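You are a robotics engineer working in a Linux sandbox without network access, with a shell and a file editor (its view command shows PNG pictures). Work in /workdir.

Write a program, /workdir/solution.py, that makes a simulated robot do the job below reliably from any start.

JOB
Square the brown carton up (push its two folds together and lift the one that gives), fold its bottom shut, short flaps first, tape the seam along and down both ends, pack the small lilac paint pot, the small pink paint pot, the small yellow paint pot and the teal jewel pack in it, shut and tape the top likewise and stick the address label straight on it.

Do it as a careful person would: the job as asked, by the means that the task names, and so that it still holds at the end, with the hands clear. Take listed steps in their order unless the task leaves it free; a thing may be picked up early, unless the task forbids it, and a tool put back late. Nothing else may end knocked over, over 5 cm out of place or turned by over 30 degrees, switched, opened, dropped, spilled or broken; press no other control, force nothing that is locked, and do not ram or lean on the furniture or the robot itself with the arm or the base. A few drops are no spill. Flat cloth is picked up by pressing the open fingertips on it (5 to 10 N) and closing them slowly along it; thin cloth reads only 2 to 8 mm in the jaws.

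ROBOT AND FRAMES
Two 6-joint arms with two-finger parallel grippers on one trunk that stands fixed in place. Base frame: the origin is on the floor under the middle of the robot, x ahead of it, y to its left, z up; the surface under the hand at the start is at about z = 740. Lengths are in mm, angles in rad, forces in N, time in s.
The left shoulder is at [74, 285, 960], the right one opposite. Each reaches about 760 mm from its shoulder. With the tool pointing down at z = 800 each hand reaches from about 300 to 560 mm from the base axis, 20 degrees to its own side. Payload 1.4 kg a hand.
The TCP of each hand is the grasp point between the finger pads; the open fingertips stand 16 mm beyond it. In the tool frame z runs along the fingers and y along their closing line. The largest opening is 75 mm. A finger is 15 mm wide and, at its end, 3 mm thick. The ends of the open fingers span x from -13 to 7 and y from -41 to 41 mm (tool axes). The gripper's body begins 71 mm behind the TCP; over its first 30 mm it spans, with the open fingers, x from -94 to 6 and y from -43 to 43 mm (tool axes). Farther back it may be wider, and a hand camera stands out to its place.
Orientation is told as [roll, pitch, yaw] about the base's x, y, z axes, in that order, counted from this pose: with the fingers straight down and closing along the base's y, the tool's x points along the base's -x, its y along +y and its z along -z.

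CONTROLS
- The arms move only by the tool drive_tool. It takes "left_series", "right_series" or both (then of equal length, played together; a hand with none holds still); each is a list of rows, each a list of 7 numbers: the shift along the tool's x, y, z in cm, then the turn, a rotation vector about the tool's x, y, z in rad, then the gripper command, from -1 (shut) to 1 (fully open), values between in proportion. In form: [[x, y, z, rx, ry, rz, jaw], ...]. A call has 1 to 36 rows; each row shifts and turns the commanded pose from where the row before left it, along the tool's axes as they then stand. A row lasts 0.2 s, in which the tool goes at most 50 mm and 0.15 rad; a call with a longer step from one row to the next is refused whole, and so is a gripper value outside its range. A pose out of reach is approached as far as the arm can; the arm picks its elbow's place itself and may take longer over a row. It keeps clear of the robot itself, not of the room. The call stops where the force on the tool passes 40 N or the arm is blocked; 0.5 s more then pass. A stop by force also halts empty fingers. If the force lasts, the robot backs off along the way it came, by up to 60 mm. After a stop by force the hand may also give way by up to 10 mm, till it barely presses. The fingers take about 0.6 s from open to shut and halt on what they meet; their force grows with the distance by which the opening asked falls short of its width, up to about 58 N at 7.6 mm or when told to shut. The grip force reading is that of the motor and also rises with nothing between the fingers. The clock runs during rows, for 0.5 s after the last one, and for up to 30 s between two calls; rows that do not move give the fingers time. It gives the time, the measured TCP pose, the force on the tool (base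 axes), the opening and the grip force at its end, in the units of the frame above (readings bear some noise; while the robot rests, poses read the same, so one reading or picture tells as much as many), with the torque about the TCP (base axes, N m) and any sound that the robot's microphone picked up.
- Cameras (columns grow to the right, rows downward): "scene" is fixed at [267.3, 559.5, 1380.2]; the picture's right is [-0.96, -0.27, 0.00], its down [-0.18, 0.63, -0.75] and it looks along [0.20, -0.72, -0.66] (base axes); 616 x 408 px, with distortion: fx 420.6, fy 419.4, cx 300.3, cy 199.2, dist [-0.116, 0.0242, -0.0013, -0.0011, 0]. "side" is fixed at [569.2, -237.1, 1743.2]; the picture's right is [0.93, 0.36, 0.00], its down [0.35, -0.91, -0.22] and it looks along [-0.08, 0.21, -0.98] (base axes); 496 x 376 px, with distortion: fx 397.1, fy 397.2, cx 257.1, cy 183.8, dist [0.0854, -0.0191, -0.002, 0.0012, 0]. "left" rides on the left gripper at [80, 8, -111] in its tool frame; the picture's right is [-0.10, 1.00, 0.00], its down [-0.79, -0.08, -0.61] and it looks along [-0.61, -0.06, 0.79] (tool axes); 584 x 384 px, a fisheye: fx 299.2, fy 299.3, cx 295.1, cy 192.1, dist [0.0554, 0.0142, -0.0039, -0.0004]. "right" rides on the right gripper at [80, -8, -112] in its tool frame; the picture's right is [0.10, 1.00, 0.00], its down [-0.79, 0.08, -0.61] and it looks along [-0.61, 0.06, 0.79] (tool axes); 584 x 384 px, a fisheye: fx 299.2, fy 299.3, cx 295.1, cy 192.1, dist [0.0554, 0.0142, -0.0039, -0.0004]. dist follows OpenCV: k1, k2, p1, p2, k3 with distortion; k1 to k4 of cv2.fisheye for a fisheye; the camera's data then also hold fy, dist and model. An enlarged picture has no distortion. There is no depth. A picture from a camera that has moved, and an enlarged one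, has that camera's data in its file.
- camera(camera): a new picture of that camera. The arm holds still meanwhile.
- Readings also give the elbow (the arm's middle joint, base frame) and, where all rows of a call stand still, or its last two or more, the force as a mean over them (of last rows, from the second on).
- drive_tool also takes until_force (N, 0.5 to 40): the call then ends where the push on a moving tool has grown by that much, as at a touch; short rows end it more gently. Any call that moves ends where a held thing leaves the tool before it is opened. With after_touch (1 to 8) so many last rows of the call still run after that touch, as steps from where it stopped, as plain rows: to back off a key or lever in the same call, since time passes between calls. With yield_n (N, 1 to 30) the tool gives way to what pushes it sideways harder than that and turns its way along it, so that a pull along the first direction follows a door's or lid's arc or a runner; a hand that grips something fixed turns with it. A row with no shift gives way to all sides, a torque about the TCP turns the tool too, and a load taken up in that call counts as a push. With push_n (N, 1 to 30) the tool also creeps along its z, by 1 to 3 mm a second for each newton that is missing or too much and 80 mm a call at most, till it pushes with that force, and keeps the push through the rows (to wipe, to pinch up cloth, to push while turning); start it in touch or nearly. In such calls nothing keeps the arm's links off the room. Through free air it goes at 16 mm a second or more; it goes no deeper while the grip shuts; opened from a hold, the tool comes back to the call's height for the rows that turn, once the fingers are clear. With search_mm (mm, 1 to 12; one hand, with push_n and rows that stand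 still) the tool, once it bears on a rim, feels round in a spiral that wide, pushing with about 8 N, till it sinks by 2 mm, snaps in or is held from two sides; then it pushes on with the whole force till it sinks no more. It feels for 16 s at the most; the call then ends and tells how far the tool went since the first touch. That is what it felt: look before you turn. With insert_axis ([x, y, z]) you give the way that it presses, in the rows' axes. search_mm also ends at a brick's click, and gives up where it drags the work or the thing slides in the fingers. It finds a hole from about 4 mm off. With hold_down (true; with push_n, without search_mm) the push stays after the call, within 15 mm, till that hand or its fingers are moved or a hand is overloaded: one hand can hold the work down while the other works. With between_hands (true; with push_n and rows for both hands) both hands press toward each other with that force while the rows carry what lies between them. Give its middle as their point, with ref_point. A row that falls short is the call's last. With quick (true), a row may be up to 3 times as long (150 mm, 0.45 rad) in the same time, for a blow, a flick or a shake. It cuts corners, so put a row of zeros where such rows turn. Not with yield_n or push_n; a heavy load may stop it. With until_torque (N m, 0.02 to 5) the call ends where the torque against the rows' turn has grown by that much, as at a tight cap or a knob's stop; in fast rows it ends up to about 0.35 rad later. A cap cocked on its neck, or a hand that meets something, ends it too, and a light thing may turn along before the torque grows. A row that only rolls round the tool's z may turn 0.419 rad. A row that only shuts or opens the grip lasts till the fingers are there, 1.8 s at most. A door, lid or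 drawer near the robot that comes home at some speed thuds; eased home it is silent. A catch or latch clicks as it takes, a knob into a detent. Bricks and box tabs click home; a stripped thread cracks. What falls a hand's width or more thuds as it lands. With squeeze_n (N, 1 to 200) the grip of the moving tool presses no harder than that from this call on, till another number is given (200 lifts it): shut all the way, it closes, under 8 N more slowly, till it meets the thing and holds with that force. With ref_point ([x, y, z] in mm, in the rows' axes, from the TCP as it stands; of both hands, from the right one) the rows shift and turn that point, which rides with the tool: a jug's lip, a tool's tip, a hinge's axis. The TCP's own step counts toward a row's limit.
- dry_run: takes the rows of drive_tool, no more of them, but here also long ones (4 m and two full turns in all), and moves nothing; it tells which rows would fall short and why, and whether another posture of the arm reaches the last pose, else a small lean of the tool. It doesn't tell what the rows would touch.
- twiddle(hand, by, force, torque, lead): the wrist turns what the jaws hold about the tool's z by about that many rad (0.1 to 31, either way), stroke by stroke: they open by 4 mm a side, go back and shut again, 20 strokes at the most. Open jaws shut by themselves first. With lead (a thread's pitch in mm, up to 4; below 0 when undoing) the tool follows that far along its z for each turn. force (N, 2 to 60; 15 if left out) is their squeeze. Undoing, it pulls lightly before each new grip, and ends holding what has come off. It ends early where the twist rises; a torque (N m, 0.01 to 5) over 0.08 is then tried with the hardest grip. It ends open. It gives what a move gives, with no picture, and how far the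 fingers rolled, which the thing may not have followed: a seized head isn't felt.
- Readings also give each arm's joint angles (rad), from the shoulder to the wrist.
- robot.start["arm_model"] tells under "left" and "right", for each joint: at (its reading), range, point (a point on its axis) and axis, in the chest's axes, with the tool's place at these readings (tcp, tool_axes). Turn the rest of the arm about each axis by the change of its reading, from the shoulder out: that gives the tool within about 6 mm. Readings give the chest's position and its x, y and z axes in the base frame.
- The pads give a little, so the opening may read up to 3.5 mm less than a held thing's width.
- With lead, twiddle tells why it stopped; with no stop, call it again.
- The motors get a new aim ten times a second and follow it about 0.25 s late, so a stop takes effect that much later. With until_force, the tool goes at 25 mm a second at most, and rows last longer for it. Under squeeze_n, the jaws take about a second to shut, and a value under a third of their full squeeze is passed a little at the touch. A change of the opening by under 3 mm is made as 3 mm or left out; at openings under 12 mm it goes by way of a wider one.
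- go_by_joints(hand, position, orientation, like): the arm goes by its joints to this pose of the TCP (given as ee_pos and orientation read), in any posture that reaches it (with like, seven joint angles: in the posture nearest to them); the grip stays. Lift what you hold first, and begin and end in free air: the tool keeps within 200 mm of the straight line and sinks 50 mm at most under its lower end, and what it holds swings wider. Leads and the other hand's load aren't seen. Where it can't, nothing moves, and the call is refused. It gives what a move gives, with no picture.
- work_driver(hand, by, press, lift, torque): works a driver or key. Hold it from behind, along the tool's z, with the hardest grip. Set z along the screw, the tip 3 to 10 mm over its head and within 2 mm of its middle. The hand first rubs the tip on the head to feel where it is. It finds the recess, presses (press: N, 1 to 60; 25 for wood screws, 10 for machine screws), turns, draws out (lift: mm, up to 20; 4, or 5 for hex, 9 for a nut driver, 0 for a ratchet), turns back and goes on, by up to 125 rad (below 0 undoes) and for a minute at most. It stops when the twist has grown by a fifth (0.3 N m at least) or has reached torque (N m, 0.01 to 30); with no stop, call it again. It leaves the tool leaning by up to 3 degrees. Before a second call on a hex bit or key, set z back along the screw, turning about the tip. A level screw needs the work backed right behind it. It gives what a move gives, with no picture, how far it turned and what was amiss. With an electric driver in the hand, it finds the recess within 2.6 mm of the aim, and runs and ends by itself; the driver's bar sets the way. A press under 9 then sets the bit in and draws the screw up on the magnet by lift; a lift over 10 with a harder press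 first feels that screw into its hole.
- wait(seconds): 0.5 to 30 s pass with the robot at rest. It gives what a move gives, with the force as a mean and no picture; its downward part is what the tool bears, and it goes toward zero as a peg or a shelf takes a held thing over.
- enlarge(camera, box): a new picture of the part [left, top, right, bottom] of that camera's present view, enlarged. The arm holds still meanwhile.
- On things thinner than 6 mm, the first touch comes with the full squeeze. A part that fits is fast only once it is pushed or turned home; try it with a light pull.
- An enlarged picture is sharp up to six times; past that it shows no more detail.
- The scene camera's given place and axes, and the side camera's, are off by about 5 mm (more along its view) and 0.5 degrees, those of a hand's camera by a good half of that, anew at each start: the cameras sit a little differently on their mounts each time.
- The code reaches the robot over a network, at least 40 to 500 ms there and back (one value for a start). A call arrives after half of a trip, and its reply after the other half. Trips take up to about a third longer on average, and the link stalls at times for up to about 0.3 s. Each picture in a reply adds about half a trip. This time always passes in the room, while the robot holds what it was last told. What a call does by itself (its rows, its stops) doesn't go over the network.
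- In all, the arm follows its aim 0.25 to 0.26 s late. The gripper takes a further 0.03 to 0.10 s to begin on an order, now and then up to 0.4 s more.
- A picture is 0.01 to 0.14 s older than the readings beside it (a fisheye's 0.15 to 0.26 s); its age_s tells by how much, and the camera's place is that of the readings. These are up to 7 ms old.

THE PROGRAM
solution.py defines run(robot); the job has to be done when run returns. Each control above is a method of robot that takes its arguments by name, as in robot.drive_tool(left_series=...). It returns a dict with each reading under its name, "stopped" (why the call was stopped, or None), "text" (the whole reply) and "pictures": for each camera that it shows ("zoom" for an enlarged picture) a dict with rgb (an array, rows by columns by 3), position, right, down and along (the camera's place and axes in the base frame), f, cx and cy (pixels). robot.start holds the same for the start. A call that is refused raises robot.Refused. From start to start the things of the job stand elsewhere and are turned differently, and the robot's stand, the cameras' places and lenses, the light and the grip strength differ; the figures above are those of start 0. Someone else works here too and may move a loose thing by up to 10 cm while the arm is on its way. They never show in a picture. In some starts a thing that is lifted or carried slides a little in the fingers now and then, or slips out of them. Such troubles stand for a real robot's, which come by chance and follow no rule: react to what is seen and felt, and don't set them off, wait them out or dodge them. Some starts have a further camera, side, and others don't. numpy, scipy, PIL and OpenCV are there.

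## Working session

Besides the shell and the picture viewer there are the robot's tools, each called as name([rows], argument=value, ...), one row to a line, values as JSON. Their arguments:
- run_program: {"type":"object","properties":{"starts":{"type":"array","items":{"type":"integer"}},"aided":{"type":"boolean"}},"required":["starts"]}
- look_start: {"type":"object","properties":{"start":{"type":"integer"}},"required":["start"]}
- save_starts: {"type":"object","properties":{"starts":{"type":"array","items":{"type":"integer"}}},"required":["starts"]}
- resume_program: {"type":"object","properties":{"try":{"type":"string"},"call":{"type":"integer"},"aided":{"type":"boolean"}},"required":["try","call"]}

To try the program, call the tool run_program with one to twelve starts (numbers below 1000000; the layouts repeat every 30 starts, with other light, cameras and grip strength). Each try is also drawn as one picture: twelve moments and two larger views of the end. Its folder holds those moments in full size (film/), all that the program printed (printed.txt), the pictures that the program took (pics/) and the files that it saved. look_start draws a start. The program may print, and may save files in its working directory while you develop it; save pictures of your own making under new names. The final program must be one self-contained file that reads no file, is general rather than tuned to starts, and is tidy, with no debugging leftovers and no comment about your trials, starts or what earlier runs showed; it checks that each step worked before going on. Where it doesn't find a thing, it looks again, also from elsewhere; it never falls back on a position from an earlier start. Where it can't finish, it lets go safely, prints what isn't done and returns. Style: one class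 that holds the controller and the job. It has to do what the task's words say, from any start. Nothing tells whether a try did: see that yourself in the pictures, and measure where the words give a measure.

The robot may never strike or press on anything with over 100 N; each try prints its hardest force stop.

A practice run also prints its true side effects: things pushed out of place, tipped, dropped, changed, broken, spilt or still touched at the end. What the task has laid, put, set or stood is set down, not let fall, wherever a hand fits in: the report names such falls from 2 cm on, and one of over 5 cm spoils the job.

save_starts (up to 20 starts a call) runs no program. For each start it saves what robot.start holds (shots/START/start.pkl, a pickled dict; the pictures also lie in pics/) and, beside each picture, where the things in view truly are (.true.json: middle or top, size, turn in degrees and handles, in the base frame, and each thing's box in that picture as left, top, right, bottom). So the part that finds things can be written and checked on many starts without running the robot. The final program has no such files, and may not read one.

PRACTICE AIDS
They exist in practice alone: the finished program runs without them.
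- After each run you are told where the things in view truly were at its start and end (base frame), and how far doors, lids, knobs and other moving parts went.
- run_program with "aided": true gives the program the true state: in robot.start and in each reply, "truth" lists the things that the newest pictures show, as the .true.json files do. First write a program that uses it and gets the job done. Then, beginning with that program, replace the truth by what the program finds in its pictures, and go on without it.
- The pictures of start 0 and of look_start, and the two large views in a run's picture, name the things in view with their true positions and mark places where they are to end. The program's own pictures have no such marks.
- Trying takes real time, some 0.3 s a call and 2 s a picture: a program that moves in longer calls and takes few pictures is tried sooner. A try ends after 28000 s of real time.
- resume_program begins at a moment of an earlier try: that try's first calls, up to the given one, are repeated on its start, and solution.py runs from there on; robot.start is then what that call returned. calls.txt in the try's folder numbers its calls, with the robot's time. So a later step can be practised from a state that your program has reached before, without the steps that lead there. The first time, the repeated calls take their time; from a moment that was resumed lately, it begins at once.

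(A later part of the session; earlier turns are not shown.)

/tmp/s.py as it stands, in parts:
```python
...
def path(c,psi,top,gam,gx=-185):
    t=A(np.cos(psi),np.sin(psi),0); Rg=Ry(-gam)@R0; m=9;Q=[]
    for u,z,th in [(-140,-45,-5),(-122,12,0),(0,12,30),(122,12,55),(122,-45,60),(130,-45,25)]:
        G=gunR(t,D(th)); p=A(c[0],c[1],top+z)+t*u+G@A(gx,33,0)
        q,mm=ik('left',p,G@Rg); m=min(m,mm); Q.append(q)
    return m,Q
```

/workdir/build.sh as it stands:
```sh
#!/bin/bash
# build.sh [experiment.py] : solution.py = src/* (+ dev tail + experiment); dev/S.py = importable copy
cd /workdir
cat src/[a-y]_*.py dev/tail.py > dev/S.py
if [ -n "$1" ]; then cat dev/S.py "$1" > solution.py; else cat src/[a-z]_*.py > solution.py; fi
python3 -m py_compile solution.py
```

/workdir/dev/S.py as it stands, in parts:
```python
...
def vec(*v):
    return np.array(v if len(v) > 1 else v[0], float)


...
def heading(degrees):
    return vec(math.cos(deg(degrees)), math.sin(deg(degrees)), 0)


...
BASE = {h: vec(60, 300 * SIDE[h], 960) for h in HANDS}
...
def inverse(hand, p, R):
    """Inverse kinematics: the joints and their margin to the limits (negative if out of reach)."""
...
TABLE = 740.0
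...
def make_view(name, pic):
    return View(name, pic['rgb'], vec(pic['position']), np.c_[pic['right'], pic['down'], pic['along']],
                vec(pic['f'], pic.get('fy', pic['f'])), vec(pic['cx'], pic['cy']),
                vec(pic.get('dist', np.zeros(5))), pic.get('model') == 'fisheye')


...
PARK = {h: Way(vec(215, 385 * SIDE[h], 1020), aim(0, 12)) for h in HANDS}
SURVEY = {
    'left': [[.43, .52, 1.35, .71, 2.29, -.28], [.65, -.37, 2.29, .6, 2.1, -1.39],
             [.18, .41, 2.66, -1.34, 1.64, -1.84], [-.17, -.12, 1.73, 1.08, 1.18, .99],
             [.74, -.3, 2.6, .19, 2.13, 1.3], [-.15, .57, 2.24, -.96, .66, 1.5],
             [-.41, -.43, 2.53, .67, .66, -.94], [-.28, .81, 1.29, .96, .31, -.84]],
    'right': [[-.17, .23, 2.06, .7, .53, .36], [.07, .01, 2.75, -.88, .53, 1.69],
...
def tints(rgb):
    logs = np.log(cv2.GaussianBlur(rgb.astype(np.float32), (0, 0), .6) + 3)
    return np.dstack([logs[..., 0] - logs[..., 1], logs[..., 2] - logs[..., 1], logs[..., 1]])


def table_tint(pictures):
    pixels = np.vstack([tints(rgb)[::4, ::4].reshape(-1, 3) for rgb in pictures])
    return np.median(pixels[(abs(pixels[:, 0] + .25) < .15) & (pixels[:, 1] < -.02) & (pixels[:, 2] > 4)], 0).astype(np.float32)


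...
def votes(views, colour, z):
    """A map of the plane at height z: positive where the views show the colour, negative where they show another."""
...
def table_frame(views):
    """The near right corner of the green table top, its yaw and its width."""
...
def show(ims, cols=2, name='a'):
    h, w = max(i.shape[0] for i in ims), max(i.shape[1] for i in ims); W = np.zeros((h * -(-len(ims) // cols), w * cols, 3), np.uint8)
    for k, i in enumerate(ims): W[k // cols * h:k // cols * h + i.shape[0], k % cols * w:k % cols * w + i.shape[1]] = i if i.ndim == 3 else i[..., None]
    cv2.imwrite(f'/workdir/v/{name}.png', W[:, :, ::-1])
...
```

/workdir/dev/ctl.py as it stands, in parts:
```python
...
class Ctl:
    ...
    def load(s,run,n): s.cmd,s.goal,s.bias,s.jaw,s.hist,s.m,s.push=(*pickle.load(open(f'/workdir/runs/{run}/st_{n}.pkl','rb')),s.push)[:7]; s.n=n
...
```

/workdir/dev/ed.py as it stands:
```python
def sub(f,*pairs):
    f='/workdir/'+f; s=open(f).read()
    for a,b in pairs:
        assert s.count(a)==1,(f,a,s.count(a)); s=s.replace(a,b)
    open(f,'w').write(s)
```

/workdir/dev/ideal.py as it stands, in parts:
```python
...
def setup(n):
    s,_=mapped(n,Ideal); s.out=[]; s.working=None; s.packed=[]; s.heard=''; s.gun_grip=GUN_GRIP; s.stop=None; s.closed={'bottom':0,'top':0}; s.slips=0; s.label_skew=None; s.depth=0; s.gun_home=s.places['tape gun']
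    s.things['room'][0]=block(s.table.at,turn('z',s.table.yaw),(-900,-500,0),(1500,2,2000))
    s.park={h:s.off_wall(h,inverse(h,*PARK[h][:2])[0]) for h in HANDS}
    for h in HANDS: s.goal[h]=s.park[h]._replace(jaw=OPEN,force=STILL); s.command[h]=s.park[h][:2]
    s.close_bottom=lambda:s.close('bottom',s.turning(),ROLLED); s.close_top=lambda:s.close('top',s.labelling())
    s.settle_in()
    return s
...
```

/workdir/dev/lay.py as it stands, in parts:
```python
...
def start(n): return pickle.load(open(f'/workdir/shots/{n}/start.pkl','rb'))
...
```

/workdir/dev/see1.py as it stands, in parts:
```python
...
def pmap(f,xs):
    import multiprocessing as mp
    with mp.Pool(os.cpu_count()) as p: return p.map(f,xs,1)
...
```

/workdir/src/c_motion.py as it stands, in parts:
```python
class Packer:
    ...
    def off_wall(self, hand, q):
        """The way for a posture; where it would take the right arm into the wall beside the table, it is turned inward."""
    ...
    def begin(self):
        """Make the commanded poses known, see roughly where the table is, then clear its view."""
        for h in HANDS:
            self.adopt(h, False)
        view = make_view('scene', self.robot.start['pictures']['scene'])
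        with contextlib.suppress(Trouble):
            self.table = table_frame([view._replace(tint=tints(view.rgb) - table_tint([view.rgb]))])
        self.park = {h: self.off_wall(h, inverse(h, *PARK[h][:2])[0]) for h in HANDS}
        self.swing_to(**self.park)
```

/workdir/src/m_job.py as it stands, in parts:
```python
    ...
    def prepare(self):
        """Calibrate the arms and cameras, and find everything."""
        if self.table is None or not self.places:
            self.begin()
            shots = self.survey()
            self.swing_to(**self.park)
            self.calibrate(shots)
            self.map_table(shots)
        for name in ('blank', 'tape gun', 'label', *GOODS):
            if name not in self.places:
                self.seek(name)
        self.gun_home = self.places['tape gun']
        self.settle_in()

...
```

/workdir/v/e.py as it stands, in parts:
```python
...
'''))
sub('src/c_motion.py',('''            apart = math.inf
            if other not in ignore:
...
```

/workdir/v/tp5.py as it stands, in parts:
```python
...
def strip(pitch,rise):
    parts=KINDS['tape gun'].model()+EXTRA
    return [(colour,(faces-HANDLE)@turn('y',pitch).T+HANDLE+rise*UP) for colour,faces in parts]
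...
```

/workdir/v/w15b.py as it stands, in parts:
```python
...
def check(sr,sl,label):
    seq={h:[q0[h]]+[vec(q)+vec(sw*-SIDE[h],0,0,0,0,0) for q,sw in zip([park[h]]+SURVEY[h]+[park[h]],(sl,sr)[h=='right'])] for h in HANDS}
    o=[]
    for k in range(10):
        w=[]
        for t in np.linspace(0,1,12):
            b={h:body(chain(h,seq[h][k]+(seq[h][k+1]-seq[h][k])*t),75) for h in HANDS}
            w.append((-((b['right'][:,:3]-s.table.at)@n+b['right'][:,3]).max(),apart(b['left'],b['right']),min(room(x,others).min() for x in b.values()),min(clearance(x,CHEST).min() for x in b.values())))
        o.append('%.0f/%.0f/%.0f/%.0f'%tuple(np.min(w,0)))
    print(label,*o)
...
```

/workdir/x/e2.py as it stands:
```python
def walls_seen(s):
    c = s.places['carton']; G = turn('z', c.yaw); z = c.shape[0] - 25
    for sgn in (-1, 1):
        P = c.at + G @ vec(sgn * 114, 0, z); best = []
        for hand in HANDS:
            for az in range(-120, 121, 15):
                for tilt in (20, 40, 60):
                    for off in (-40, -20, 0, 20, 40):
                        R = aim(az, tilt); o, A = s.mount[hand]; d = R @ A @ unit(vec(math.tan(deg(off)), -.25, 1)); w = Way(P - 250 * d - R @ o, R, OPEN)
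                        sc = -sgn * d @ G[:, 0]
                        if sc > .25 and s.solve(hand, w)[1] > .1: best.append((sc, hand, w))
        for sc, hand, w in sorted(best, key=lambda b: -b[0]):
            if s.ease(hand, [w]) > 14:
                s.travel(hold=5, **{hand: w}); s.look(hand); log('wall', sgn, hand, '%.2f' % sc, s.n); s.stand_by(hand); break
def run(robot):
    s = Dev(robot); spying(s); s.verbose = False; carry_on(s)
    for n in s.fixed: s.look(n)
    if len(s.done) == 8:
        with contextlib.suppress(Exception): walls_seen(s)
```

```bash
cd /workdir; python3 - <<'E'
import sys; sys.path.insert(0,'dev')
from ed import sub
sub('src/m_job.py',("if self.table is None or not self.places:","if not self.places:"))
E
./build.sh; cp v/final_121.py solution.py; ls runs/*/pics/000_scene.png | wc -l; ls runs/123_start45/pics | head -4; cat runs/123_start45/pics/000_scene.json | head -c 700; echo; python3 -c "
import pickle;s=pickle.load(open('/workdir/shots/15/start.pkl','rb'));print({k:v for k,v in s['pictures']['scene'].items() if k!='rgb'})"
```

```text
55
000_left.json
000_left.png
000_right.json
000_right.png
{"position": [-222.8, 520.5, 1393.7], "right": [-0.2581, -0.9661, 0.0], "down": [-0.6418, 0.1715, -0.7474], "along": [0.7221, -0.1929, -0.6643], "f": 478.8, "cx": 300.3, "cy": 199.2, "fy": 477.3, "dist": [-0.116, 0.0242, -0.0013, -0.0011, 0], "model": "radial", "age_s": 0.115}
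{'position': array([ -76.7,  697.2, 1457.2]), 'right': array([-0.582 , -0.8132,  0.    ]), 'down': array([-0.6083,  0.4353, -0.6637]), 'along': array([ 0.5397, -0.3862, -0.748 ]), 'f': 444.1, 'cx': 300.3, 'cy': 199.2, 'fy': 442.8, 'dist': array([-0.116 ,  0.0242, -0.0013, -0.0011,  0.    ]), 'model': 'radial', 'age_s': 0.034}
```

save_starts(starts=[915,945,975,1005,1035,1065,1095,1125,1155,1185])

```text
shots/915: start.pkl, pics/000_scene.true.json, pics/000_right.true.json, pics/000_left.true.json, pics/000_side.true.json
shots/945: start.pkl, pics/000_scene.true.json, pics/000_right.true.json, pics/000_left.true.json, pics/000_side.true.json
shots/975: start.pkl, pics/000_scene.true.json, pics/000_right.true.json, pics/000_left.true.json, pics/000_side.true.json
shots/1005: start.pkl, pics/000_scene.true.json, pics/000_right.true.json, pics/000_left.true.json, pics/000_side.true.json
shots/1035: start.pkl, pics/000_scene.true.json, pics/000_right.true.json, pics/000_left.true.json, pics/000_side.true.json
shots/1065: start.pkl, pics/000_scene.true.json, pics/000_right.true.json, pics/000_left.true.json, pics/000_side.true.json
shots/1095: start.pkl, pics/000_scene.true.json, pics/000_right.true.json, pics/000_left.true.json, pics/000_side.true.json
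shots/1125: start.pkl, pics/000_scene.true.json, pics/000_right.true.json, pics/000_left.true.json, pics/000_side.true.json
shots/1155: start.pkl, pics/000_scene.true.json, pics/000_right.true.json, pics/000_left.true.json, pics/000_side.true.json
shots/1185: start.pkl, pics/000_scene.true.json, pics/000_right.true.json, pics/000_left.true.json, pics/000_side.true.json
```

```bash
cd /workdir/v; export OMP_NUM_THREADS=1; cat > w15c.py <<'E'
import sys; sys.path.insert(0,'../dev')
from ideal import *
import json
from PIL import Image
s=setup(24)
def rough(f):
    if f.endswith('pkl'): p=pickle.load(open(f,'rb'))['pictures']['scene']; k=int(f.split('/')[-2])
    else:
        p={a:(vec(b) if isinstance(b,list) else b) for a,b in json.load(open(f[:-3]+'json')).items()}; p['rgb']=np.array(Image.open(f).convert('RGB')); k=int(f.split('start')[1].split('/')[0])
    v=make_view('scene',p); t0=time.process_time()
    try: s.table=table_frame([v._replace(tint=tints(v.rgb)-table_tint([v.rgb]))])
    except Exception as e: return k%30,k,repr(e)
    qs=[inverse('right',*PARK['right'][:2])[0]]+list(map(vec,SURVEY['right'])); t=s.table
    return k%30,k,'%.0f/%.0f'%((BASE['right']-t.at)@heading(t.yaw+90),t.yaw),''.join('%x'%round((inverse('right',*s.off_wall('right',q)[:2])[0][0]-q[0])/.05) for q in qs).replace('000000000','')
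fs=glob.glob('/workdir/runs/*/pics/000_scene.png')+glob.glob('/workdir/shots/*/start.pkl')
R=sorted(set(pmap(rough,fs)))
for l,g in itertools.groupby(R,lambda r:r[0]): print(l,'; '.join(' '.join(map(str,r[1:])).strip() for r in g))
E
python3 w15c.py
```

```text
multiprocessing.pool.RemoteTraceback: 
"""
Traceback (most recent call last):
  File "/workdir/v/w15c.py", line 9, in rough
    p={a:(vec(b) if isinstance(b,list) else b) for a,b in json.load(open(f[:-3]+'json')).items()}; p['rgb']=np.array(Image.open(f).convert('RGB')); k=int(f.split('start')[1].split('/')[0])
                                                                    ~~~~^^^^^^^^^^^^^^^
FileNotFoundError: [Errno 2] No such file or directory: '/workdir/runs/016_start24/pics/000_scene.json'
"""

The above exception was the direct cause of the following exception:

Traceback (most recent call last):
  File "/workdir/v/w15c.py", line 16, in <module>
    R=sorted(set(pmap(rough,fs)))
                 ~~~~^^^^^^^^^^
  File "/workdir/v/../dev/see1.py", line 24, in pmap
    with mp.Pool(os.cpu_count()) as p: return p.map(f,xs,1)
                                              ~~~~~^^^^^^^^
FileNotFoundError: [Errno 2] No such file or directory: '/workdir/runs/016_start24/pics/000_scene.json'
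```

```bash
cd /workdir/v; export OMP_NUM_THREADS=1; sed -i "s#^fs=glob.glob('/workdir/runs/\*/pics/000_scene.png')#fs=[f[:-4]+'png' for f in glob.glob('/workdir/runs/*/pics/000_scene.json')]#" w15c.py; python3 w15c.py 2>&1 | tail -32
```

```text
0 0 193/0; 120 202/0
1 1 242/0; 121 234/0
2 2 297/-1; 122 288/-0
3 3 254/0; 93 238/0; 123 246/0
4 4 503/45; 64 488/45; 124 475/45
5 5 214/0; 125 203/1
6 6 525/46; 126 511/46
7 7 234/0; 67 243/-1; 127 248/-0
8 8 188/-0; 128 187/0
9 9 250/0; 99 258/0; 129 249/-0
10 10 238/0; 100 262/0; 130 259/-0
11 11 250/0; 71 259/0; 131 273/-0
12 12 515/45; 102 511/45; 132 496/46
13 13 193/0; 133 206/0
14 14 489/44; 104 510/44; 134 523/46
15 15 219/44 ec00b100f5; 15 245/46 cb00bf0d4; 45 228/45 dc00b100e5; 75 223/46 ec00b100f5; 135 467/56 000050000; 915 256/45 ba00ae0c4; 945 239/45 cb00bf0d4; 975 239/45 cb00bf0d4; 1005 270/46 aa00ae0c3; 1035 187/42 10d50b100105; 1065 223/45 ec00b100e5; 1095 278/46 9900ad0b3; 1125 234/45 dc00b100e5; 1155 234/45 db00b100e4; 1185 242/45 cb00af0d4
16 16 190/-0; 136 186/0 000003000
17 17 285/0; 77 252/1; 137 256/1
18 18 290/0; 108 291/0; 138 302/0
19 19 167/-0 000004000; 79 206/0; 139 191/-0
20 20 176/1 000004000; 110 206/1; 140 206/0
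21 21 493/45; 81 487/45; 141 483/45
22 22 238/-0; 112 246/0; 142 238/0
23 23 248/0; 113 234/0; 143 234/0
24 24 184/1 000003000; 84 200/-0; 144 213/0
25 25 273/-0; 115 276/-0; 145 289/-0
26 26 189/1 000003000; 116 222/0; 146 198/0
27 27 177/0 000004000; 117 186/0; 147 212/-0
28 28 202/-0; 118 204/0; 148 205/-0
29 29 216/0; 119 173/0 000004000; 149 210/0
```

```bash
cd /workdir/v; export OMP_NUM_THREADS=1; cat > w15d.py <<'E'
import sys; sys.path.insert(0,'../dev')
from ideal import *
import json
from PIL import Image
def pic(d,n):
    p={a:(vec(b) if isinstance(b,list) else b) for a,b in json.load(open(f'{d}/000_{n}.json')).items()}; p['rgb']=np.array(Image.open(f'{d}/000_{n}.png').convert('RGB')); return p
ims=[]
for d in ('/workdir/runs/123_start135/pics','/workdir/shots/1035/pics'):
    v=make_view('scene',pic(d,'scene')); v=v._replace(tint=tints(v.rgb)-table_tint([v.rgb])); print(table_frame([v]))
    m=votes([v],'green',TABLE); ims+=[v.rgb,cv2.resize((np.clip(m[::-1,::-1]*127+128,0,255)).astype(np.uint8),None,fx=1.6,fy=1.6)]
show(ims)
E
python3 w15d.py
```

```text
Place(at=array([783.9, -56.7,   0. ]), yaw=np.float64(56.25), shape=(np.float64(923.5891418204769),), match=1, doubt=None)
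Place(at=array([ 552.9, -113.5,    0. ]), yaw=np.float64(41.5), shape=(np.float64(931.9620579812345),), match=1, doubt=None)
```

View /workdir/v/a.png

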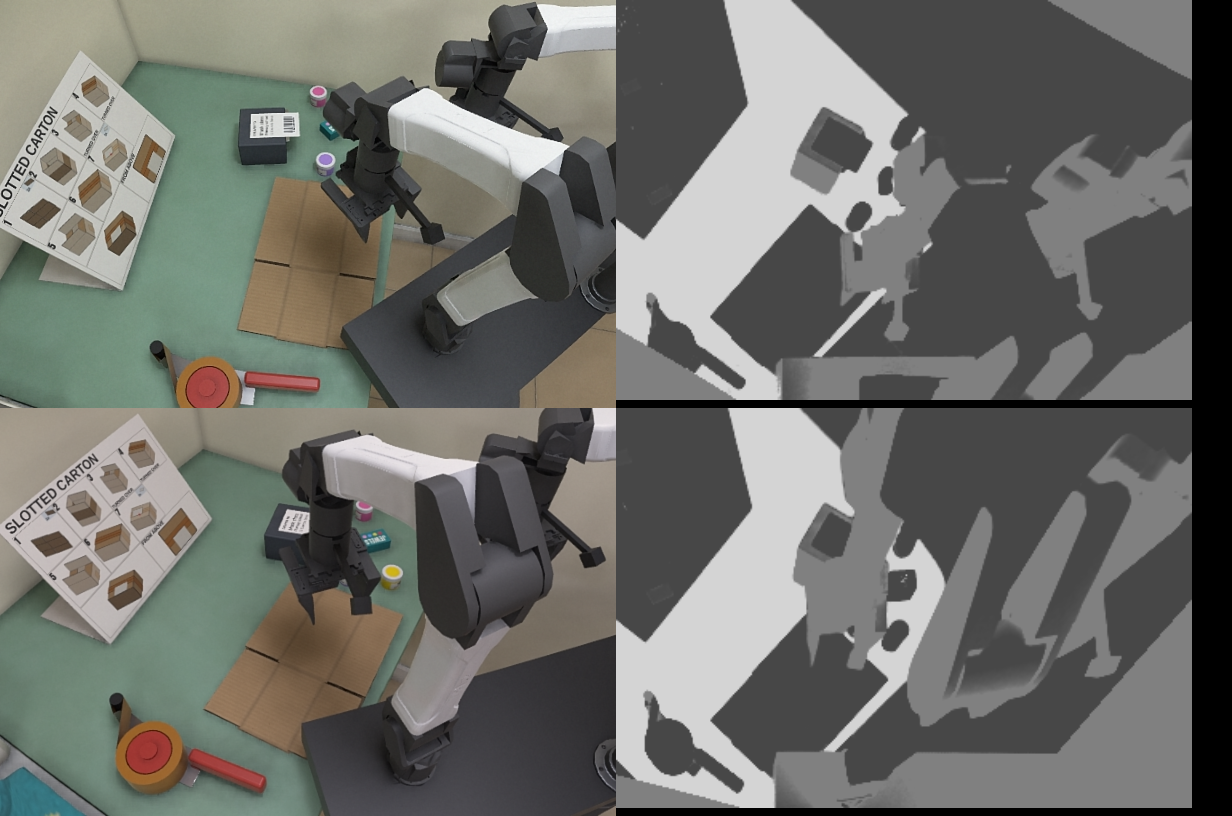

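```bash
cd /workdir; cmp solution.py v/final_121.py && echo same; cd v; export OMP_NUM_THREADS=1; cat > w15e.py <<'E'
import sys; sys.path.insert(0,'../dev')
from ideal import *
import json
from PIL import Image
s=setup(24)
def pics(d):
    o={}
    for f in glob.glob(d+'/000_*.json'):
        if 'true' in f: continue
        p={a:(vec(b) if isinstance(b,list) else b) for a,b in json.load(open(f)).items()}; p['rgb']=np.array(Image.open(f[:-4]+'png').convert('RGB')); o[f.split('000_')[1][:-5]]=p
    return o
def rough(f):
    if f.endswith('pkl'): P=pickle.load(open(f,'rb'))['pictures']; k=int(f.split('/')[-2])
    else: P=pics(f); k=int(f.split('start')[1].split('/')[0])
    o=[]
    for names in (('scene','left','right'),('scene','side'),('scene','side','left','right')):
        vs=[make_view(n,P[n]) for n in names if n in P]
        try: t=table_frame([v._replace(tint=tints(v.rgb)-table_tint([v.rgb])) for v in vs]); o.append('%.0f/%.0f'%((BASE['right']-t.at)@heading(t.yaw+90),t.yaw))
        except Exception as e: o.append('X')
    return k%30,k,'s'*('side' in P),','.join(o)
fs=[os.path.dirname(f) for f in glob.glob('/workdir/runs/*/pics/000_scene.json')]+glob.glob('/workdir/shots/*/start.pkl')
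R=sorted(set(pmap(rough,fs)))
for l,g in itertools.groupby(R,lambda r:r[0]):
    if l in (15,0,4,6,19,20,24,27,29,2): print(l,'; '.join('%d%s %s'%r[1:] for r in g))
E
python3 w15e.py 2>&1 | tail -32
```

```text
same
0 0s 223/2,186/0,222/3; 120s 220/3,202/0,206/0
2 2s 297/-1,297/-1,297/-1; 122s 276/-2,288/-1,287/-1
4 4s 487/44,491/45,488/44; 64s 497/46,482/44,484/44; 124s 468/44,478/45,476/44
6 6s 524/46,496/46,501/46; 126s 502/46,500/45,499/45
15 15s 228/44,241/45,246/46; 15s 234/45,149/39,-2/22; 45s 207/43,234/45,216/44; 75s 209/44,240/45,223/44; 135s 227/44,190/42,232/44; 915s 242/44,233/44,251/45; 945s 240/45,239/45,241/45; 975s 232/44,240/45,241/45; 1005s 236/44,244/45,228/44; 1035s 218/43,244/44,224/44; 1065s 217/44,206/44,242/46; 1095s 235/44,283/47,271/46; 1125s 219/44,242/45,224/44; 1155s 234/44,240/45,240/45; 1185s 227/44,243/45,243/45
19 19s 197/2,199/1,191/-0; 79s 203/-0,206/0,203/-0; 139s 211/0,187/-0,202/0
20 20s 214/0,177/0,203/-0; 110s 196/-2,200/0,206/0; 140s 215/0,210/0,204/-1
24 24s 201/-2,188/0,210/0; 84s 200/-2,198/-0,195/-2; 144s 214/-0,197/-1,202/-1
27 27s 189/0,187/1,192/1; 117s 190/0,198/0,201/0; 147s 213/-0,212/-0,213/-0
29 29s 199/1,217/1,209/1; 119s 180/1,174/0,183/1; 149s 205/1,209/0,197/-0
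```

```bash
cd /workdir; python3 - <<'E'
import sys; sys.path.insert(0,'dev')
from ed import sub
sub('src/c_motion.py',
('''        view = make_view('scene', self.robot.start['pictures']['scene'])
        with contextlib.suppress(Trouble):
            self.table = table_frame([view._replace(tint=tints(view.rgb) - table_tint([view.rgb]))])
''','''        views = itertools.starmap(make_view, self.robot.start['pictures'].items())
        with contextlib.suppress(Trouble):
            self.table = table_frame([view._replace(tint=tints(view.rgb) - table_tint([view.rgb])) for view in views])
'''))
E
./build.sh; cp v/final_121.py solution.py; cd v; export OMP_NUM_THREADS=1; sed -i "s/for names in (('scene','left','right'),('scene','side'),('scene','side','left','right')):/for names in (('scene','left','right'),('scene','side','left','right')):/; s/    if l in (15,0,4,6,19,20,24,27,29,2): print(l,'; '.join('%d%s %s'%r\[1:\] for r in g))/    print(l,' '.join(r[3] for r in g))/" w15e.py; python3 w15e.py | cut -c1-120; time python3 ../dev/ideal.py 15 24
```

```text
0 223/2,222/3 220/3,206/0
1 235/-2,236/-1 229/-3,259/1
2 297/-1,297/-1 276/-2,287/-1
3 244/-0,255/0 246/2,237/-0 250/0,247/0
4 487/44,488/44 497/46,484/44 468/44,476/44
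5 211/0,205/0 204/0,203/1
6 524/46,501/46 502/46,499/45
7 261/2,242/0 244/-1,237/-1 248/-1,249/-1
8 196/-1,201/1 192/-0,198/1
9 266/0,252/-0 256/-0,263/0 266/0,246/-1
10 234/0,242/0 244/-0,254/0 253/1,253/1
11 250/0,251/0 241/0,239/-1 231/-0,231/-1
12 497/43,508/45 477/41,488/45 484/44,505/46
13 188/-3,192/-2 202/-2,211/-1
14 488/44,489/44 510/44,494/45 494/44,495/45
15 228/44,246/46 234/45,-2/22 207/43,216/44 209/44,223/44 227/44,232/44 242/44,251/45 240/45,241/45 232/44,241/45 236/44
16 188/-2,196/0 187/0,194/1
17 293/3,268/1 258/0,264/2 264/2,268/2
18 301/0,297/0 290/0,290/0 302/0,307/1
19 197/2,191/-0 203/-0,203/-0 211/0,202/0
20 214/0,203/-0 196/-2,206/0 215/0,204/-1
21 488/45,488/45 480/44,478/44 507/50,485/44
22 238/-1,238/-0 294/0,250/0 279/4,245/-0
23 237/-1,246/0 242/0,245/0 259/2,231/-2
24 201/-2,210/0 200/-2,195/-2 214/-0,202/-1
25 292/-1,291/-1 279/-2,291/0 288/-1,284/-1
26 206/-2,194/0 215/0,189/-2 202/-1,200/0
27 189/0,192/1 190/0,201/0 213/-0,213/-0
28 206/0,271/1 222/1,204/0 216/0,206/0
29 199/1,209/1 180/1,183/1 205/1,197/-0
== 15: sim 1427 cpu 52: erect(387 280 101°)14 via(330 411 101°) cpu8; reloc yellow(490 129>380 640); reloc lilac(525 215>540 500); erect(412 280 101°)12; reloc jewel(616 121>400 500); reloc pink(725 104>280 520);  !stand_by l:blank-11; horts(437 130 95°)0; horts(437 130 95°)0 stay; longs(437 155 34°)5; 0.8; longs(437 155 34°)5 stay; y_gun(437 155 34°)5 stay; h_gun(304 665 104°)14 via(326 710 104°) cpu7; reloc pink(280 520>480 420); reloc jewel(400 500>440 540); pack(440 200 -19°)14; pack(440 200 -2°)14; 0.2; 0.5; 0.2; 1.0; horts(487 105 90°)4; 0.4; 0.2; 0.8; horts(487 105 90°)4 stay; longs(412 180 28°)4; 0.6; longs(412 180 28°)4 stay; label(437 180 -25°)5; label(437 180 -25°)5 stay
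== 24: sim 1137 cpu 22: erect(425 6 103°)14; horts(400 20 90°)14; longs(400 20 28°)14; 0.8; h_gun(408 465 70°)14; pack(380 -15 35°)14; pack(380 -15 52°)14; 0.4; 0.3; 0.8; horts(500 20 85°)14; longs(400 20 28°)14; 0.8
real	0m52.779s
user	1m14.280s
sys	0m0.133s
```

```bash
cd /workdir; ./build.sh x/e2.py
```

```text
(no output)
```

run_program(starts=[45,75,135], aided=true)

```text
start 45: the program ran to its end; ended at 2053 s after 894 calls; force stops 2, the hardest at 40 N; side effects: none; picture: runs/125_start45/film.png
truly, at the start (base frame, mm): brown carton middle [283.0, 416.0, 742.0], turned -43.0 degrees; small lilac paint pot middle [522.0, 222.0, 759.0], turned 163.0 degrees; brown carton inside top [253.0, 384.0, 818.0], turned -43.0 degrees; small pink paint pot middle [722.0, 110.0, 759.0], turned 147.0 degrees; small yellow paint pot middle [487.0, 136.0, 759.0], turned -35.0 degrees; teal jewel pack middle [614.0, 128.0, 753.0], turned 94.0 degrees; address label middle [648.0, 282.0, 815.0], turned -30.0 degrees; brown carton left wall middle [258.0, 440.0, 748.0], turned to 2.0 degrees (shut 90.0, open 0.0); brown carton left bottom flap middle [200.0, 378.0, 748.0], turned to 0.0 degrees (shut 90.0, open 0.0); brown carton front bottom flap middle [223.0, 351.0, 742.0], turned to 0.0 degrees (shut 90.0, open 0.0); brown carton left top flap middle [315.0, 503.0, 748.0], turned to 0.0 degrees (shut 90.0, open 0.0); brown carton front top flap middle [344.0, 482.0, 742.0], turned to 0.0 degrees (shut 90.0, open 0.0); brown carton back wall middle [394.0, 315.0, 751.0], turned to 178.0 degrees (shut 90.0, open 0.0); brown carton back bottom flap middle [334.0, 250.0, 751.0], turned to 0.0 degrees (shut 90.0, open 0.0); brown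 carton back top flap middle [454.0, 381.0, 751.0], turned to 0.0 degrees (shut 90.0, open 0.0); brown carton right bottom flap middle [363.0, 229.0, 744.0], turned to -0.0 degrees (shut 90.0, open 0.0)
truly, at the end (base frame, mm): brown carton middle [357.0, 294.0, 742.0], turned -14.0 degrees; small lilac paint pot middle [517.0, 540.0, 759.0], turned -160.0 degrees; brown carton inside top [347.0, 250.0, 819.0], turned -14.0 degrees; small pink paint pot middle [293.0, 556.0, 759.0], turned -40.0 degrees; small yellow paint pot middle [359.0, 638.0, 759.0], turned 34.0 degrees; teal jewel pack middle [200.0, 502.0, 753.0], turned 175.0 degrees; address label middle [649.0, 283.0, 815.0], turned -30.0 degrees; brown carton left top flap middle [330.0, 388.0, 787.0], turned to 1.6 degrees (shut 90.0, open 0.0); brown carton left wall middle [309.0, 305.0, 787.0], turned to 34.2 degrees (shut 90.0, open 0.0); brown carton left bottom flap middle [288.0, 223.0, 789.0], turned to -2.9 degrees (shut 90.0, open 0.0); brown carton front top flap middle [378.0, 380.0, 742.0], turned to -0.0 degrees (shut 90.0, open 0.0); brown carton front bottom flap middle [336.0, 208.0, 746.0], turned to 5.7 degrees (shut 90.0, open 0.0); brown carton back top flap middle [499.0, 351.0, 831.0], turned to -1.1 degrees (shut 90.0, open 0.0); brown carton back wall middle [478.0, 265.0, 830.0], turned to 145.8 degrees (shut 90.0, open 0.0); brown carton back bottom flap middle [457.0, 178.0, 833.0], turned to -4.3 degrees (shut 90.0, open 0.0); red tape gun middle [194.0, 639.0, 769.0], turned 53.0 degrees
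truly, parts that move: brown carton left wall turns from 90 (shut) to 0 (open) degrees: 2 at the start, 2 to 135 on the way, 34.2 at the end; brown carton left bottom flap turns from 90 (shut) to 0 (open) degrees: 0 at the start, -20.7 to 10.3 on the way, -2.9 at the end; brown carton front bottom flap turns from 90 (shut) to 0 (open) degrees: 0 at the start, 0 to 21.8 on the way, 5.7 at the end; brown carton left top flap turns from 90 (shut) to 0 (open) degrees: 0 at the start, -1 to 2.1 on the way, 1.6 at the end; brown carton front top flap turns from 90 (shut) to 0 (open) degrees: 0 at the start, -0.3 to 1.2 on the way, -0 at the end; brown carton back wall turns from 90 (shut) to 0 (open) degrees: 178 at the start, 45 to 178 on the way, 145.8 at the end; brown carton back bottom flap turns from 90 (shut) to 0 (open) degrees: 0 at the start, -17.9 to 0.4 on the way, -4.3 at the end; brown carton back top flap turns from 90 (shut) to 0 (open) degrees: 0 at the start, -8.4 to 0.4 on the way, -1.1 at the end
Trying to square the carton up: the carton does not square up
Trying to square the carton up: the blank is not to be seen
Trying to square the carton up: the left hand cannot get at the blank
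Not done: square the carton up, shut and tape the bottom, turn the carton over, pack the goods, shut and tape the top, stick the label on, put the tape gun back

start 75: the program ran to its end; ended at 2455 s after 1204 calls; force stops 0; side effects: none; picture: runs/125_start75/film.png
truly, at the start (base frame, mm): brown carton middle [283.0, 416.0, 742.0], turned -43.0 degrees; small lilac paint pot middle [522.0, 222.0, 759.0], turned 163.0 degrees; brown carton inside top [253.0, 384.0, 818.0], turned -43.0 degrees; small pink paint pot middle [722.0, 110.0, 759.0], turned 147.0 degrees; small yellow paint pot middle [487.0, 136.0, 759.0], turned -35.0 degrees; teal jewel pack middle [614.0, 128.0, 753.0], turned 94.0 degrees; address label middle [648.0, 282.0, 815.0], turned -30.0 degrees; brown carton left wall middle [258.0, 440.0, 748.0], turned to 2.0 degrees (shut 90.0, open 0.0); brown carton back wall middle [394.0, 315.0, 751.0], turned to 178.0 degrees (shut 90.0, open 0.0); brown carton front bottom flap middle [223.0, 351.0, 742.0], turned to 0.0 degrees (shut 90.0, open 0.0); brown carton left bottom flap middle [200.0, 378.0, 748.0], turned to 0.0 degrees (shut 90.0, open 0.0); brown carton back bottom flap middle [334.0, 250.0, 751.0], turned to 0.0 degrees (shut 90.0, open 0.0); brown carton front top flap middle [343.0, 482.0, 742.0], turned to 0.0 degrees (shut 90.0, open 0.0); brown carton left top flap middle [315.0, 503.0, 748.0], turned to 0.0 degrees (shut 90.0, open 0.0); brown carton back top flap middle [454.0, 381.0, 751.0], turned to 0.0 degrees (shut 90.0, open 0.0); brown carton right bottom flap middle [363.0, 229.0, 744.0], turned to -0.0 degrees (shut 90.0, open 0.0)
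truly, at the end (base frame, mm): brown carton middle [469.0, 347.0, 779.0], turned -63.0 degrees; small lilac paint pot middle [499.0, 521.0, 759.0], turned -161.0 degrees; small pink paint pot middle [295.0, 561.0, 759.0], turned -135.0 degrees; small yellow paint pot middle [376.0, 639.0, 759.0], turned 33.0 degrees; teal jewel pack middle [479.0, 622.0, 753.0], turned -142.0 degrees; address label middle [649.0, 283.0, 815.0], turned -30.0 degrees; brown carton back bottom flap middle [365.0, 315.0, 920.0], turned to -1.8 degrees (shut 90.0, open 0.0); brown carton left bottom flap middle [331.0, 410.0, 816.0], turned to -3.5 degrees (shut 90.0, open 0.0); brown carton back wall middle [442.0, 357.0, 930.0], turned to 96.7 degrees (shut 90.0, open 0.0); brown carton left wall middle [406.0, 449.0, 827.0], turned to 83.3 degrees (shut 90.0, open 0.0); brown carton right bottom flap middle [431.0, 216.0, 872.0], turned to 1.3 degrees (shut 90.0, open 0.0); brown carton front bottom flap middle [391.0, 305.0, 772.0], turned to 5.7 degrees (shut 90.0, open 0.0); brown carton back top flap middle [519.0, 400.0, 941.0], turned to -0.4 degrees (shut 90.0, open 0.0); brown carton left top flap middle [480.0, 489.0, 837.0], turned to 0.6 degrees (shut 90.0, open 0.0); brown carton right wall middle [505.0, 256.0, 882.0], turned to 83.3 degrees (shut 90.0, open 0.0); red tape gun middle [194.0, 639.0, 769.0], turned 53.0 degrees
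truly, parts that move: brown carton left wall turns from 90 (shut) to 0 (open) degrees: 2 at the start, 2 to 135 on the way, 83.3 at the end; brown carton back wall turns from 90 (shut) to 0 (open) degrees: 178 at the start, 45 to 178 on the way, 96.7 at the end; brown carton front bottom flap turns from 90 (shut) to 0 (open) degrees: 0 at the start, 0 to 20 on the way, 5.7 at the end; brown carton left bottom flap turns from 90 (shut) to 0 (open) degrees: 0 at the start, -18.9 to 9.1 on the way, -3.5 at the end; brown carton back bottom flap turns from 90 (shut) to 0 (open) degrees: 0 at the start, -16 to 0.5 on the way, -1.8 at the end; brown carton front top flap turns from 90 (shut) to 0 (open) degrees: 0 at the start, 0 to 1.2 on the way, 1 at the end; brown carton left top flap turns from 90 (shut) to 0 (open) degrees: 0 at the start, -0.1 to 2.2 on the way, 0.6 at the end; brown carton back top flap turns from 90 (shut) to 0 (open) degrees: 0 at the start, -10.1 to 0.2 on the way, -0.4 at the end
Trying to square the carton up: the right hand cannot get at the blank
Trying to square the carton up: the carton does not square up
Trying to square the carton up: the carton is not to be seen
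Not done: square the carton up, shut and tape the bottom, turn the carton over, pack the goods, shut and tape the top, stick the label on, put the tape gun back

start 135: the program ran to its end; ended at 1722 s after 828 calls; force stops 2, the hardest at 40 N; side effects: none; picture: runs/125_start135/film.png
truly, at the start (base frame, mm): brown carton middle [283.0, 416.0, 742.0], turned -43.0 degrees; small lilac paint pot middle [522.0, 222.0, 759.0], turned 163.0 degrees; brown carton inside top [253.0, 384.0, 818.0], turned -43.0 degrees; small pink paint pot middle [722.0, 110.0, 759.0], turned 147.0 degrees; small yellow paint pot middle [487.0, 136.0, 759.0], turned -35.0 degrees; teal jewel pack middle [614.0, 128.0, 753.0], turned 94.0 degrees; address label middle [648.0, 282.0, 815.0], turned -30.0 degrees; brown carton front bottom flap middle [223.0, 351.0, 742.0], turned to 0.0 degrees (shut 90.0, open 0.0); brown carton left bottom flap middle [200.0, 378.0, 748.0], turned to 0.0 degrees (shut 90.0, open 0.0); brown carton back bottom flap middle [334.0, 250.0, 751.0], turned to 0.0 degrees (shut 90.0, open 0.0); brown carton left wall middle [258.0, 440.0, 748.0], turned to 2.0 degrees (shut 90.0, open 0.0); brown carton right bottom flap middle [363.0, 229.0, 744.0], turned to -0.0 degrees (shut 90.0, open 0.0); brown carton back wall middle [394.0, 315.0, 751.0], turned to 178.0 degrees (shut 90.0, open 0.0); brown carton front top flap middle [344.0, 482.0, 742.0], turned to 0.0 degrees (shut 90.0, open 0.0); brown carton left top flap middle [315.0, 503.0, 748.0], turned to 0.0 degrees (shut 90.0, open 0.0); brown carton back top flap middle [454.0, 381.0, 751.0], turned to 0.0 degrees (shut 90.0, open 0.0)
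truly, at the end (base frame, mm): brown carton middle [320.0, 337.0, 742.0], turned -27.0 degrees; small lilac paint pot middle [521.0, 543.0, 759.0], turned -161.0 degrees; brown carton inside top [300.0, 297.0, 818.0], turned -27.0 degrees; small pink paint pot middle [276.0, 595.0, 759.0], turned -94.0 degrees; small yellow paint pot middle [359.0, 639.0, 759.0], turned 35.0 degrees; teal jewel pack middle [442.0, 602.0, 753.0], turned -142.0 degrees; address label middle [649.0, 283.0, 815.0], turned -30.0 degrees; brown carton left wall middle [286.0, 354.0, 763.0], turned to 13.5 degrees (shut 90.0, open 0.0); brown carton left bottom flap middle [247.0, 278.0, 765.0], turned to -3.3 degrees (shut 90.0, open 0.0); brown carton left top flap middle [324.0, 430.0, 763.0], turned to 0.1 degrees (shut 90.0, open 0.0); brown carton front bottom flap middle [280.0, 258.0, 745.0], turned to 4.5 degrees (shut 90.0, open 0.0); brown carton front top flap middle [360.0, 416.0, 742.0], turned to 0.2 degrees (shut 90.0, open 0.0); brown carton back wall middle [450.0, 271.0, 781.0], turned to 166.5 degrees (shut 90.0, open 0.0); brown carton back bottom flap middle [410.0, 192.0, 783.0], turned to -3.3 degrees (shut 90.0, open 0.0); brown carton back top flap middle [490.0, 351.0, 783.0], turned to -4.0 degrees (shut 90.0, open 0.0); red tape gun middle [194.0, 639.0, 769.0], turned 53.0 degrees
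truly, parts that move: brown carton front bottom flap turns from 90 (shut) to 0 (open) degrees: 0 at the start, 0 to 22.6 on the way, 4.5 at the end; brown carton left bottom flap turns from 90 (shut) to 0 (open) degrees: 0 at the start, -21.4 to 4.7 on the way, -3.3 at the end; brown carton back bottom flap turns from 90 (shut) to 0 (open) degrees: 0 at the start, -18.7 to 0.4 on the way, -3.3 at the end; brown carton left wall turns from 90 (shut) to 0 (open) degrees: 2 at the start, 2 to 135 on the way, 13.5 at the end; brown carton right bottom flap turns from 90 (shut) to 0 (open) degrees: -0 at the start, -3.1 to 9.2 on the way, 0 at the end; brown carton back wall turns from 90 (shut) to 0 (open) degrees: 178 at the start, 45 to 178 on the way, 166.5 at the end; brown carton front top flap turns from 90 (shut) to 0 (open) degrees: 0 at the start, 0 to 0.7 on the way, 0.2 at the end; brown carton left top flap turns from 90 (shut) to 0 (open) degrees: 0 at the start, -0.9 to 1.3 on the way, 0.1 at the end
Trying to square the carton up: the carton does not square up
Trying to square the carton up: the left hand cannot get at the blank
Trying to square the carton up: the left hand cannot get at the blank
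Not done: square the carton up, shut and tape the bottom, turn the carton over, pack the goods, shut and tape the top, stick the label on, put the tape gun back
```

```bash
cd /workdir; cp v/final_121.py solution.py; cat src/h_erect.py
```

```text
    # ------------------------------------------------------------ from the flat blank to a standing carton

    def slide_blank(self, station):
        """Press a fingertip of each hand on the blank, the right one folding it flat if need be, and draw it to its place."""
        def sliding(hand, x, azimuth, tilt):
            way = touch((x, 15, 750), aim(azimuth, tilt), -UP)
            ways = towed(way._replace(force=-4 * UP), self.places['blank'], station, 2.5)
            rises = [self.far_fold(a)[0] - self.far_fold(2)[0] for a in np.arange(self.places['blank'].shape[0], 12, -12)]
            down = [shifted(way, rise, force=-4 * UP) if hand == 'right' else shifted(way, rise + 20 * UP) for rise in rises]
            top = (down + [way])[0]._replace(force=STILL)
            return ([shifted(top, 60 * UP)], [shifted(top, 14 * UP)], down + [way._replace(force=-4 * UP)], ways,
                    [shifted(ways[-1], 10 * UP, force=STILL), shifted(ways[-1], 60 * UP, force=STILL)])

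        place, task = self.places['blank'], {}
        for h, xs in zip(HANDS, ((60, 20), (-190, -150))):
            ahead = bearing((place.at + station.at) / 2 - BASE[h]) - (place.yaw + station.yaw) / 2 + 15 * SIDE[h]
            task[h] = sliding, [(x, ahead + d, tilt) for tilt in (15, 30, 45, 58) for x in xs for d in (0, -25, 25)]
        plan = self.approach('blank', task)
        self.follow(plan, 1, hold=1)
        self.follow(plan, 2, step=6, hold=1)
        self.follow(plan, 3, step=10, swing=.05, hold=1)
        self.follow(plan, 4, step=15)
        self.note('blank', station._replace(shape=(2,)))
        self.inspect('blank')

    @staticmethod
    def far_fold(opening):
        """The fold that rises as the blank opens, and the push toward the other fold that keeps it rising."""
        fold = vec(SLACK - LENGTH / 2, 0, TABLE + BOARD) + WIDTH * heading(180 - opening)[[0, 2, 1]]
        return fold, unit(vec(SLACK + LENGTH / 2, 0, TABLE) - fold) * np.interp(opening, (8, 15, 25, 35, 50, 108), (22, 18, 13, 9, 6.5, 5))

    def stopping(self, openings, azimuth, tilt):
        """The left fingertip, leaning away on the table, stops the lower layer at the near fold."""
        def stop(opening, push):
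            R = lean(azimuth, -np.interp(opening, (50, 108), (32, 50)), tilt)
            return touch((SLACK + LENGTH / 2 + 5, 0, TABLE + 1.5), R, -UP, (-push, 0, -2 - .07 * push))

        way, last = (stop(a, 0)._replace(force=STILL) for a in (2, openings[-1]))
        return ([shifted(way, vec(8, 0, 60))], [shifted(way, vec(1, 0, 14))], [stop(2, 0), stop(2, 0), stop(2, 4)],
                [stop(a, self.far_fold(a)[1][0]) for a in openings],
                [last, shifted(last, vec(12, 0, 20)), shifted(last, vec(50, 0, 65))])

    def breaking(self, hand, azimuth, tilt):
        """The shut right fingers overhang the far fold, lift it and push till the layers part."""
        def wedge(opening, push):
            R = lean(azimuth, -6 - .1 * opening, tilt)
            return Way(self.far_fold(opening)[0] + BOARD * UP - R @ vec(1.5, 5.5, 4), R, 0, vec(push))

        rising = (9, 10, 15, 25, 35, 50, 65)
        if hand == 'left':
            legs = self.stopping((2, *rising), azimuth, tilt)
            first = legs[3][0]
            legs[3][:2] = [first._replace(force=first.force * share) for share in (.4, self.effort)]
            legs[4][:0] = [legs[3][-1]._replace(force=legs[3][-1].force * share) for share in (.7, .5)]
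            return legs
        way = wedge(2, STILL)
        return ([shifted(way, vec(-22, 0, 60))], [shifted(way, vec(-20, 0, 14))],
                [shifted(way, vec(-18, 0, 1)), wedge(2, (1, 0, -1)), wedge(2, (5, 0, -1))],
                [wedge(9, self.far_fold(9)[1] * .4)] + [wedge(a, self.far_fold(a)[1] * (self.effort if a == 9 else 1)) for a in rising],
                [wedge(48, (2, 0, -1)), wedge(36, STILL), shifted(wedge(30, STILL), vec(-20, 0, 15)), shifted(wedge(30, STILL), vec(-30, 0, 60))])

    def squaring(self, hand, azimuth, tilt):
        """The open right fingers straddle the far fold and take it over, beyond square."""
        R, now = lean(azimuth, 22, tilt), self.places['blank'].shape[0]

        def cradle(opening, force=STILL):
            fold = self.far_fold(opening)[0] + BOARD * UP
            return touch(fold + vec(-BOARD + 19 / math.tan(deg(max(opening, 90))), 0, -19) + 25 * R[:, 1], R, -UP, force, 50)

        now = now if now > 12 else 25
        openings = np.linspace(now + 6, 108, 7)
        if hand == 'left':
            return self.stopping(openings, azimuth, tilt)
        way, square = cradle(now), cradle(90)
        return ([shifted(way, vec(-24, 0, 60))], [shifted(way, vec(-22, 0, 20))],
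                [shifted(way, vec(-20, 0, 3)), cradle(now, (1, 0, -1)), cradle(now, (4, 0, -1))],
                [cradle(a, self.far_fold(a)[1] - 2 * UP) for a in openings], [cradle(108, (1, 0, -11))] * 3,
                [cradle(a, (1.5, 0, -push)) for a, push in ((118, 10), (126, 9), (131, 8))],
                [cradle(a, (0, 0, -2)) for a in (122, 108, 95)] + [shifted(square, vec(x, 0, z)) for x, z in ((-10, 6), (-45, 12), (-75, 50))])

    def open_blank(self, task, expected):
        """Push the blank's folds together; returns the angle at which it stays."""
        plan = self.approach('blank', task)
        self.follow(plan, 1, step=15)
        self.settle(*HANDS)
        self.follow(plan, 2, step=5, hold=1)
        if norm(self.reply['left_ft_force']) > 14:
            plan['left'] = self.anchored('left', plan['left'])
        self.follow(plan, 3, step=6)
        self.follow(plan, 4, step=12)
        if len(plan['right']) > 5:
            self.note('blank', self.places['blank']._replace(shape=(108,)))
            self.stand_by('left')
            self.follow(plan, 5, ['right'], step=6)
            for _ in range(2):
                self.call('wait', seconds=30)
            self.follow(plan, 6, ['right'], step=8)
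        self.note('blank', self.places['blank']._replace(shape=(expected,)))
        return self.inspect('blank').shape[0]

    def tipping(self, hand, azimuth, tilt):
        """Pinched near its bottom flaps and lifted, the tube swings down onto its top flaps."""
        side, opening = SIDE[hand], max(self.places['blank'].shape[0], 80)
        R, inward = lean(azimuth, -42 * side, tilt), vec(-side, 0, 0)

        def pinch(y, z, gap=0, force=min(4.3 + .35 * self.slips, 5)):
            return touch((side * (113.5 + gap) - 25 / math.tan(deg(opening)), y, z), R, inward, force * inward)

        rising = (37, 800), (37, 840), (37, 880), (37, 900), (15, 903), (-10, 904), (-35, 901)
        return ([pinch(37, 860, 55, 0)], [pinch(37, 772, 22, 0), pinch(37, 768, 12, 0)], [pinch(37, 768)],
                [pinch(*point) for point in rising], [pinch(-35, 901, 0, 0), pinch(-35, 905, 45, 0)])

    def tip_up(self, task):
        """Stand the tube up; False if it is still lying.

        The right fingertip lifts a little higher than the left one, which keeps the tube from folding up again;
        less so where the pinch already pushes the tube beyond square.
        """
        plan = self.approach('blank', task)
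        self.follow(plan, 1, step=15)
        self.settle(*HANDS)
        self.follow(plan, 2, step=4, hold=4)
        lying = self.places['blank']
        pinched = self.track(self.pictures_of(self.middle('blank')), 'blank') or lying
        higher = np.clip(8 - .8 * (pinched.shape[0] - lying.shape[0]) + (0, -4, 4)[self.slips % 3], -5, 12)
        plan['right'][3] = [shifted(way, UP * np.interp(way.p[2], (832, 912), (higher, 0))) for way in plan['right'][3]]
        self.follow(plan, 3, step=9, hold=2)
        self.follow(plan, 4, step=12)
        standing = Place(lying.at + turn('z', lying.yaw) @ vec(-2, -85, 0), lying.yaw, (RIM['bottom'], 180 - lying.shape[0], 0, 0, 0, 0))
        return self.tell_apart({'blank': lying, 'carton': standing}) == 'carton'

    def erect(self):
        """Square the blank up and stand it on its top flaps."""
        def gripping(hand, azimuth, tilt):
            R, out = lean(azimuth, -42 * SIDE[hand], tilt), vec(SIDE[hand], 0, 0)
            return out @ R[:, 0] < -.17 and beside(R, out)

        def crept(hand, *style):
            return [[shifted(way, vec(12 * (hand == 'left'), 0, 0)) for way in leg] for leg in self.squaring(hand, *style)]

        stops = [(-90 + d, tilt) for tilt in (5, 20, 30) for d in (0, -20, 20)]
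        pinches = [(-90 + d, tilt) for tilt in (20, 30, 10, 0, 40, -10) for d in (0, -6, 6, -12, 12, -19, 19)]
        breaking = {'left': (self.breaking, stops), 'right': (self.breaking, [(-90, tilt) for tilt in (12, 22, 32, 42)])}
        squaring = {'left': (self.squaring, stops), 'right': (self.squaring, [(-90, tilt) for tilt in (15, 25, 35, 45, 5)])}
        tipping = {h: (self.tipping, [style for style in pinches if gripping(h, *style)]) for h in HANDS}
        ideal = Place(vec(*WORK, 0) + self.inward + vec(0, 10 + 2 * self.table.yaw, 0), 95 + self.table.yaw / 2)
        feet = np.c_[np.vstack([lattice((-95, 95), (-105, 105)), [(-170, 0)]]), np.zeros(5)]
        tasks = [breaking, {h: (crept, styles) for h, (_, styles) in squaring.items()}, tipping]
        for k in range(9):
            if 'carton' in self.places:
                return
            opening = self.places['blank'].shape[0]
            to_do = [tipping] if opening > 76 else [squaring, tipping]
            if opening < 13 or self.rehearse('blank', self.places['blank'], to_do)[0] < max(-4 * k, -14):
                self.position('blank', self.slide_blank, ideal, range(-24, 25, 8), tasks, feet, TIPPED)
                if k == 0:
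                    self.gather()
            opening = self.places['blank'].shape[0]
            if opening > 76:
                self.slips += not self.tip_up(tipping)
            else:
                opened = self.open_blank(*((breaking, 25) if opening < 13 else (squaring, 85))) > 13
                self.effort = 1.1 if opened else min(self.effort + .15, 1.4)
        raise Trouble('the carton does not square up')
```

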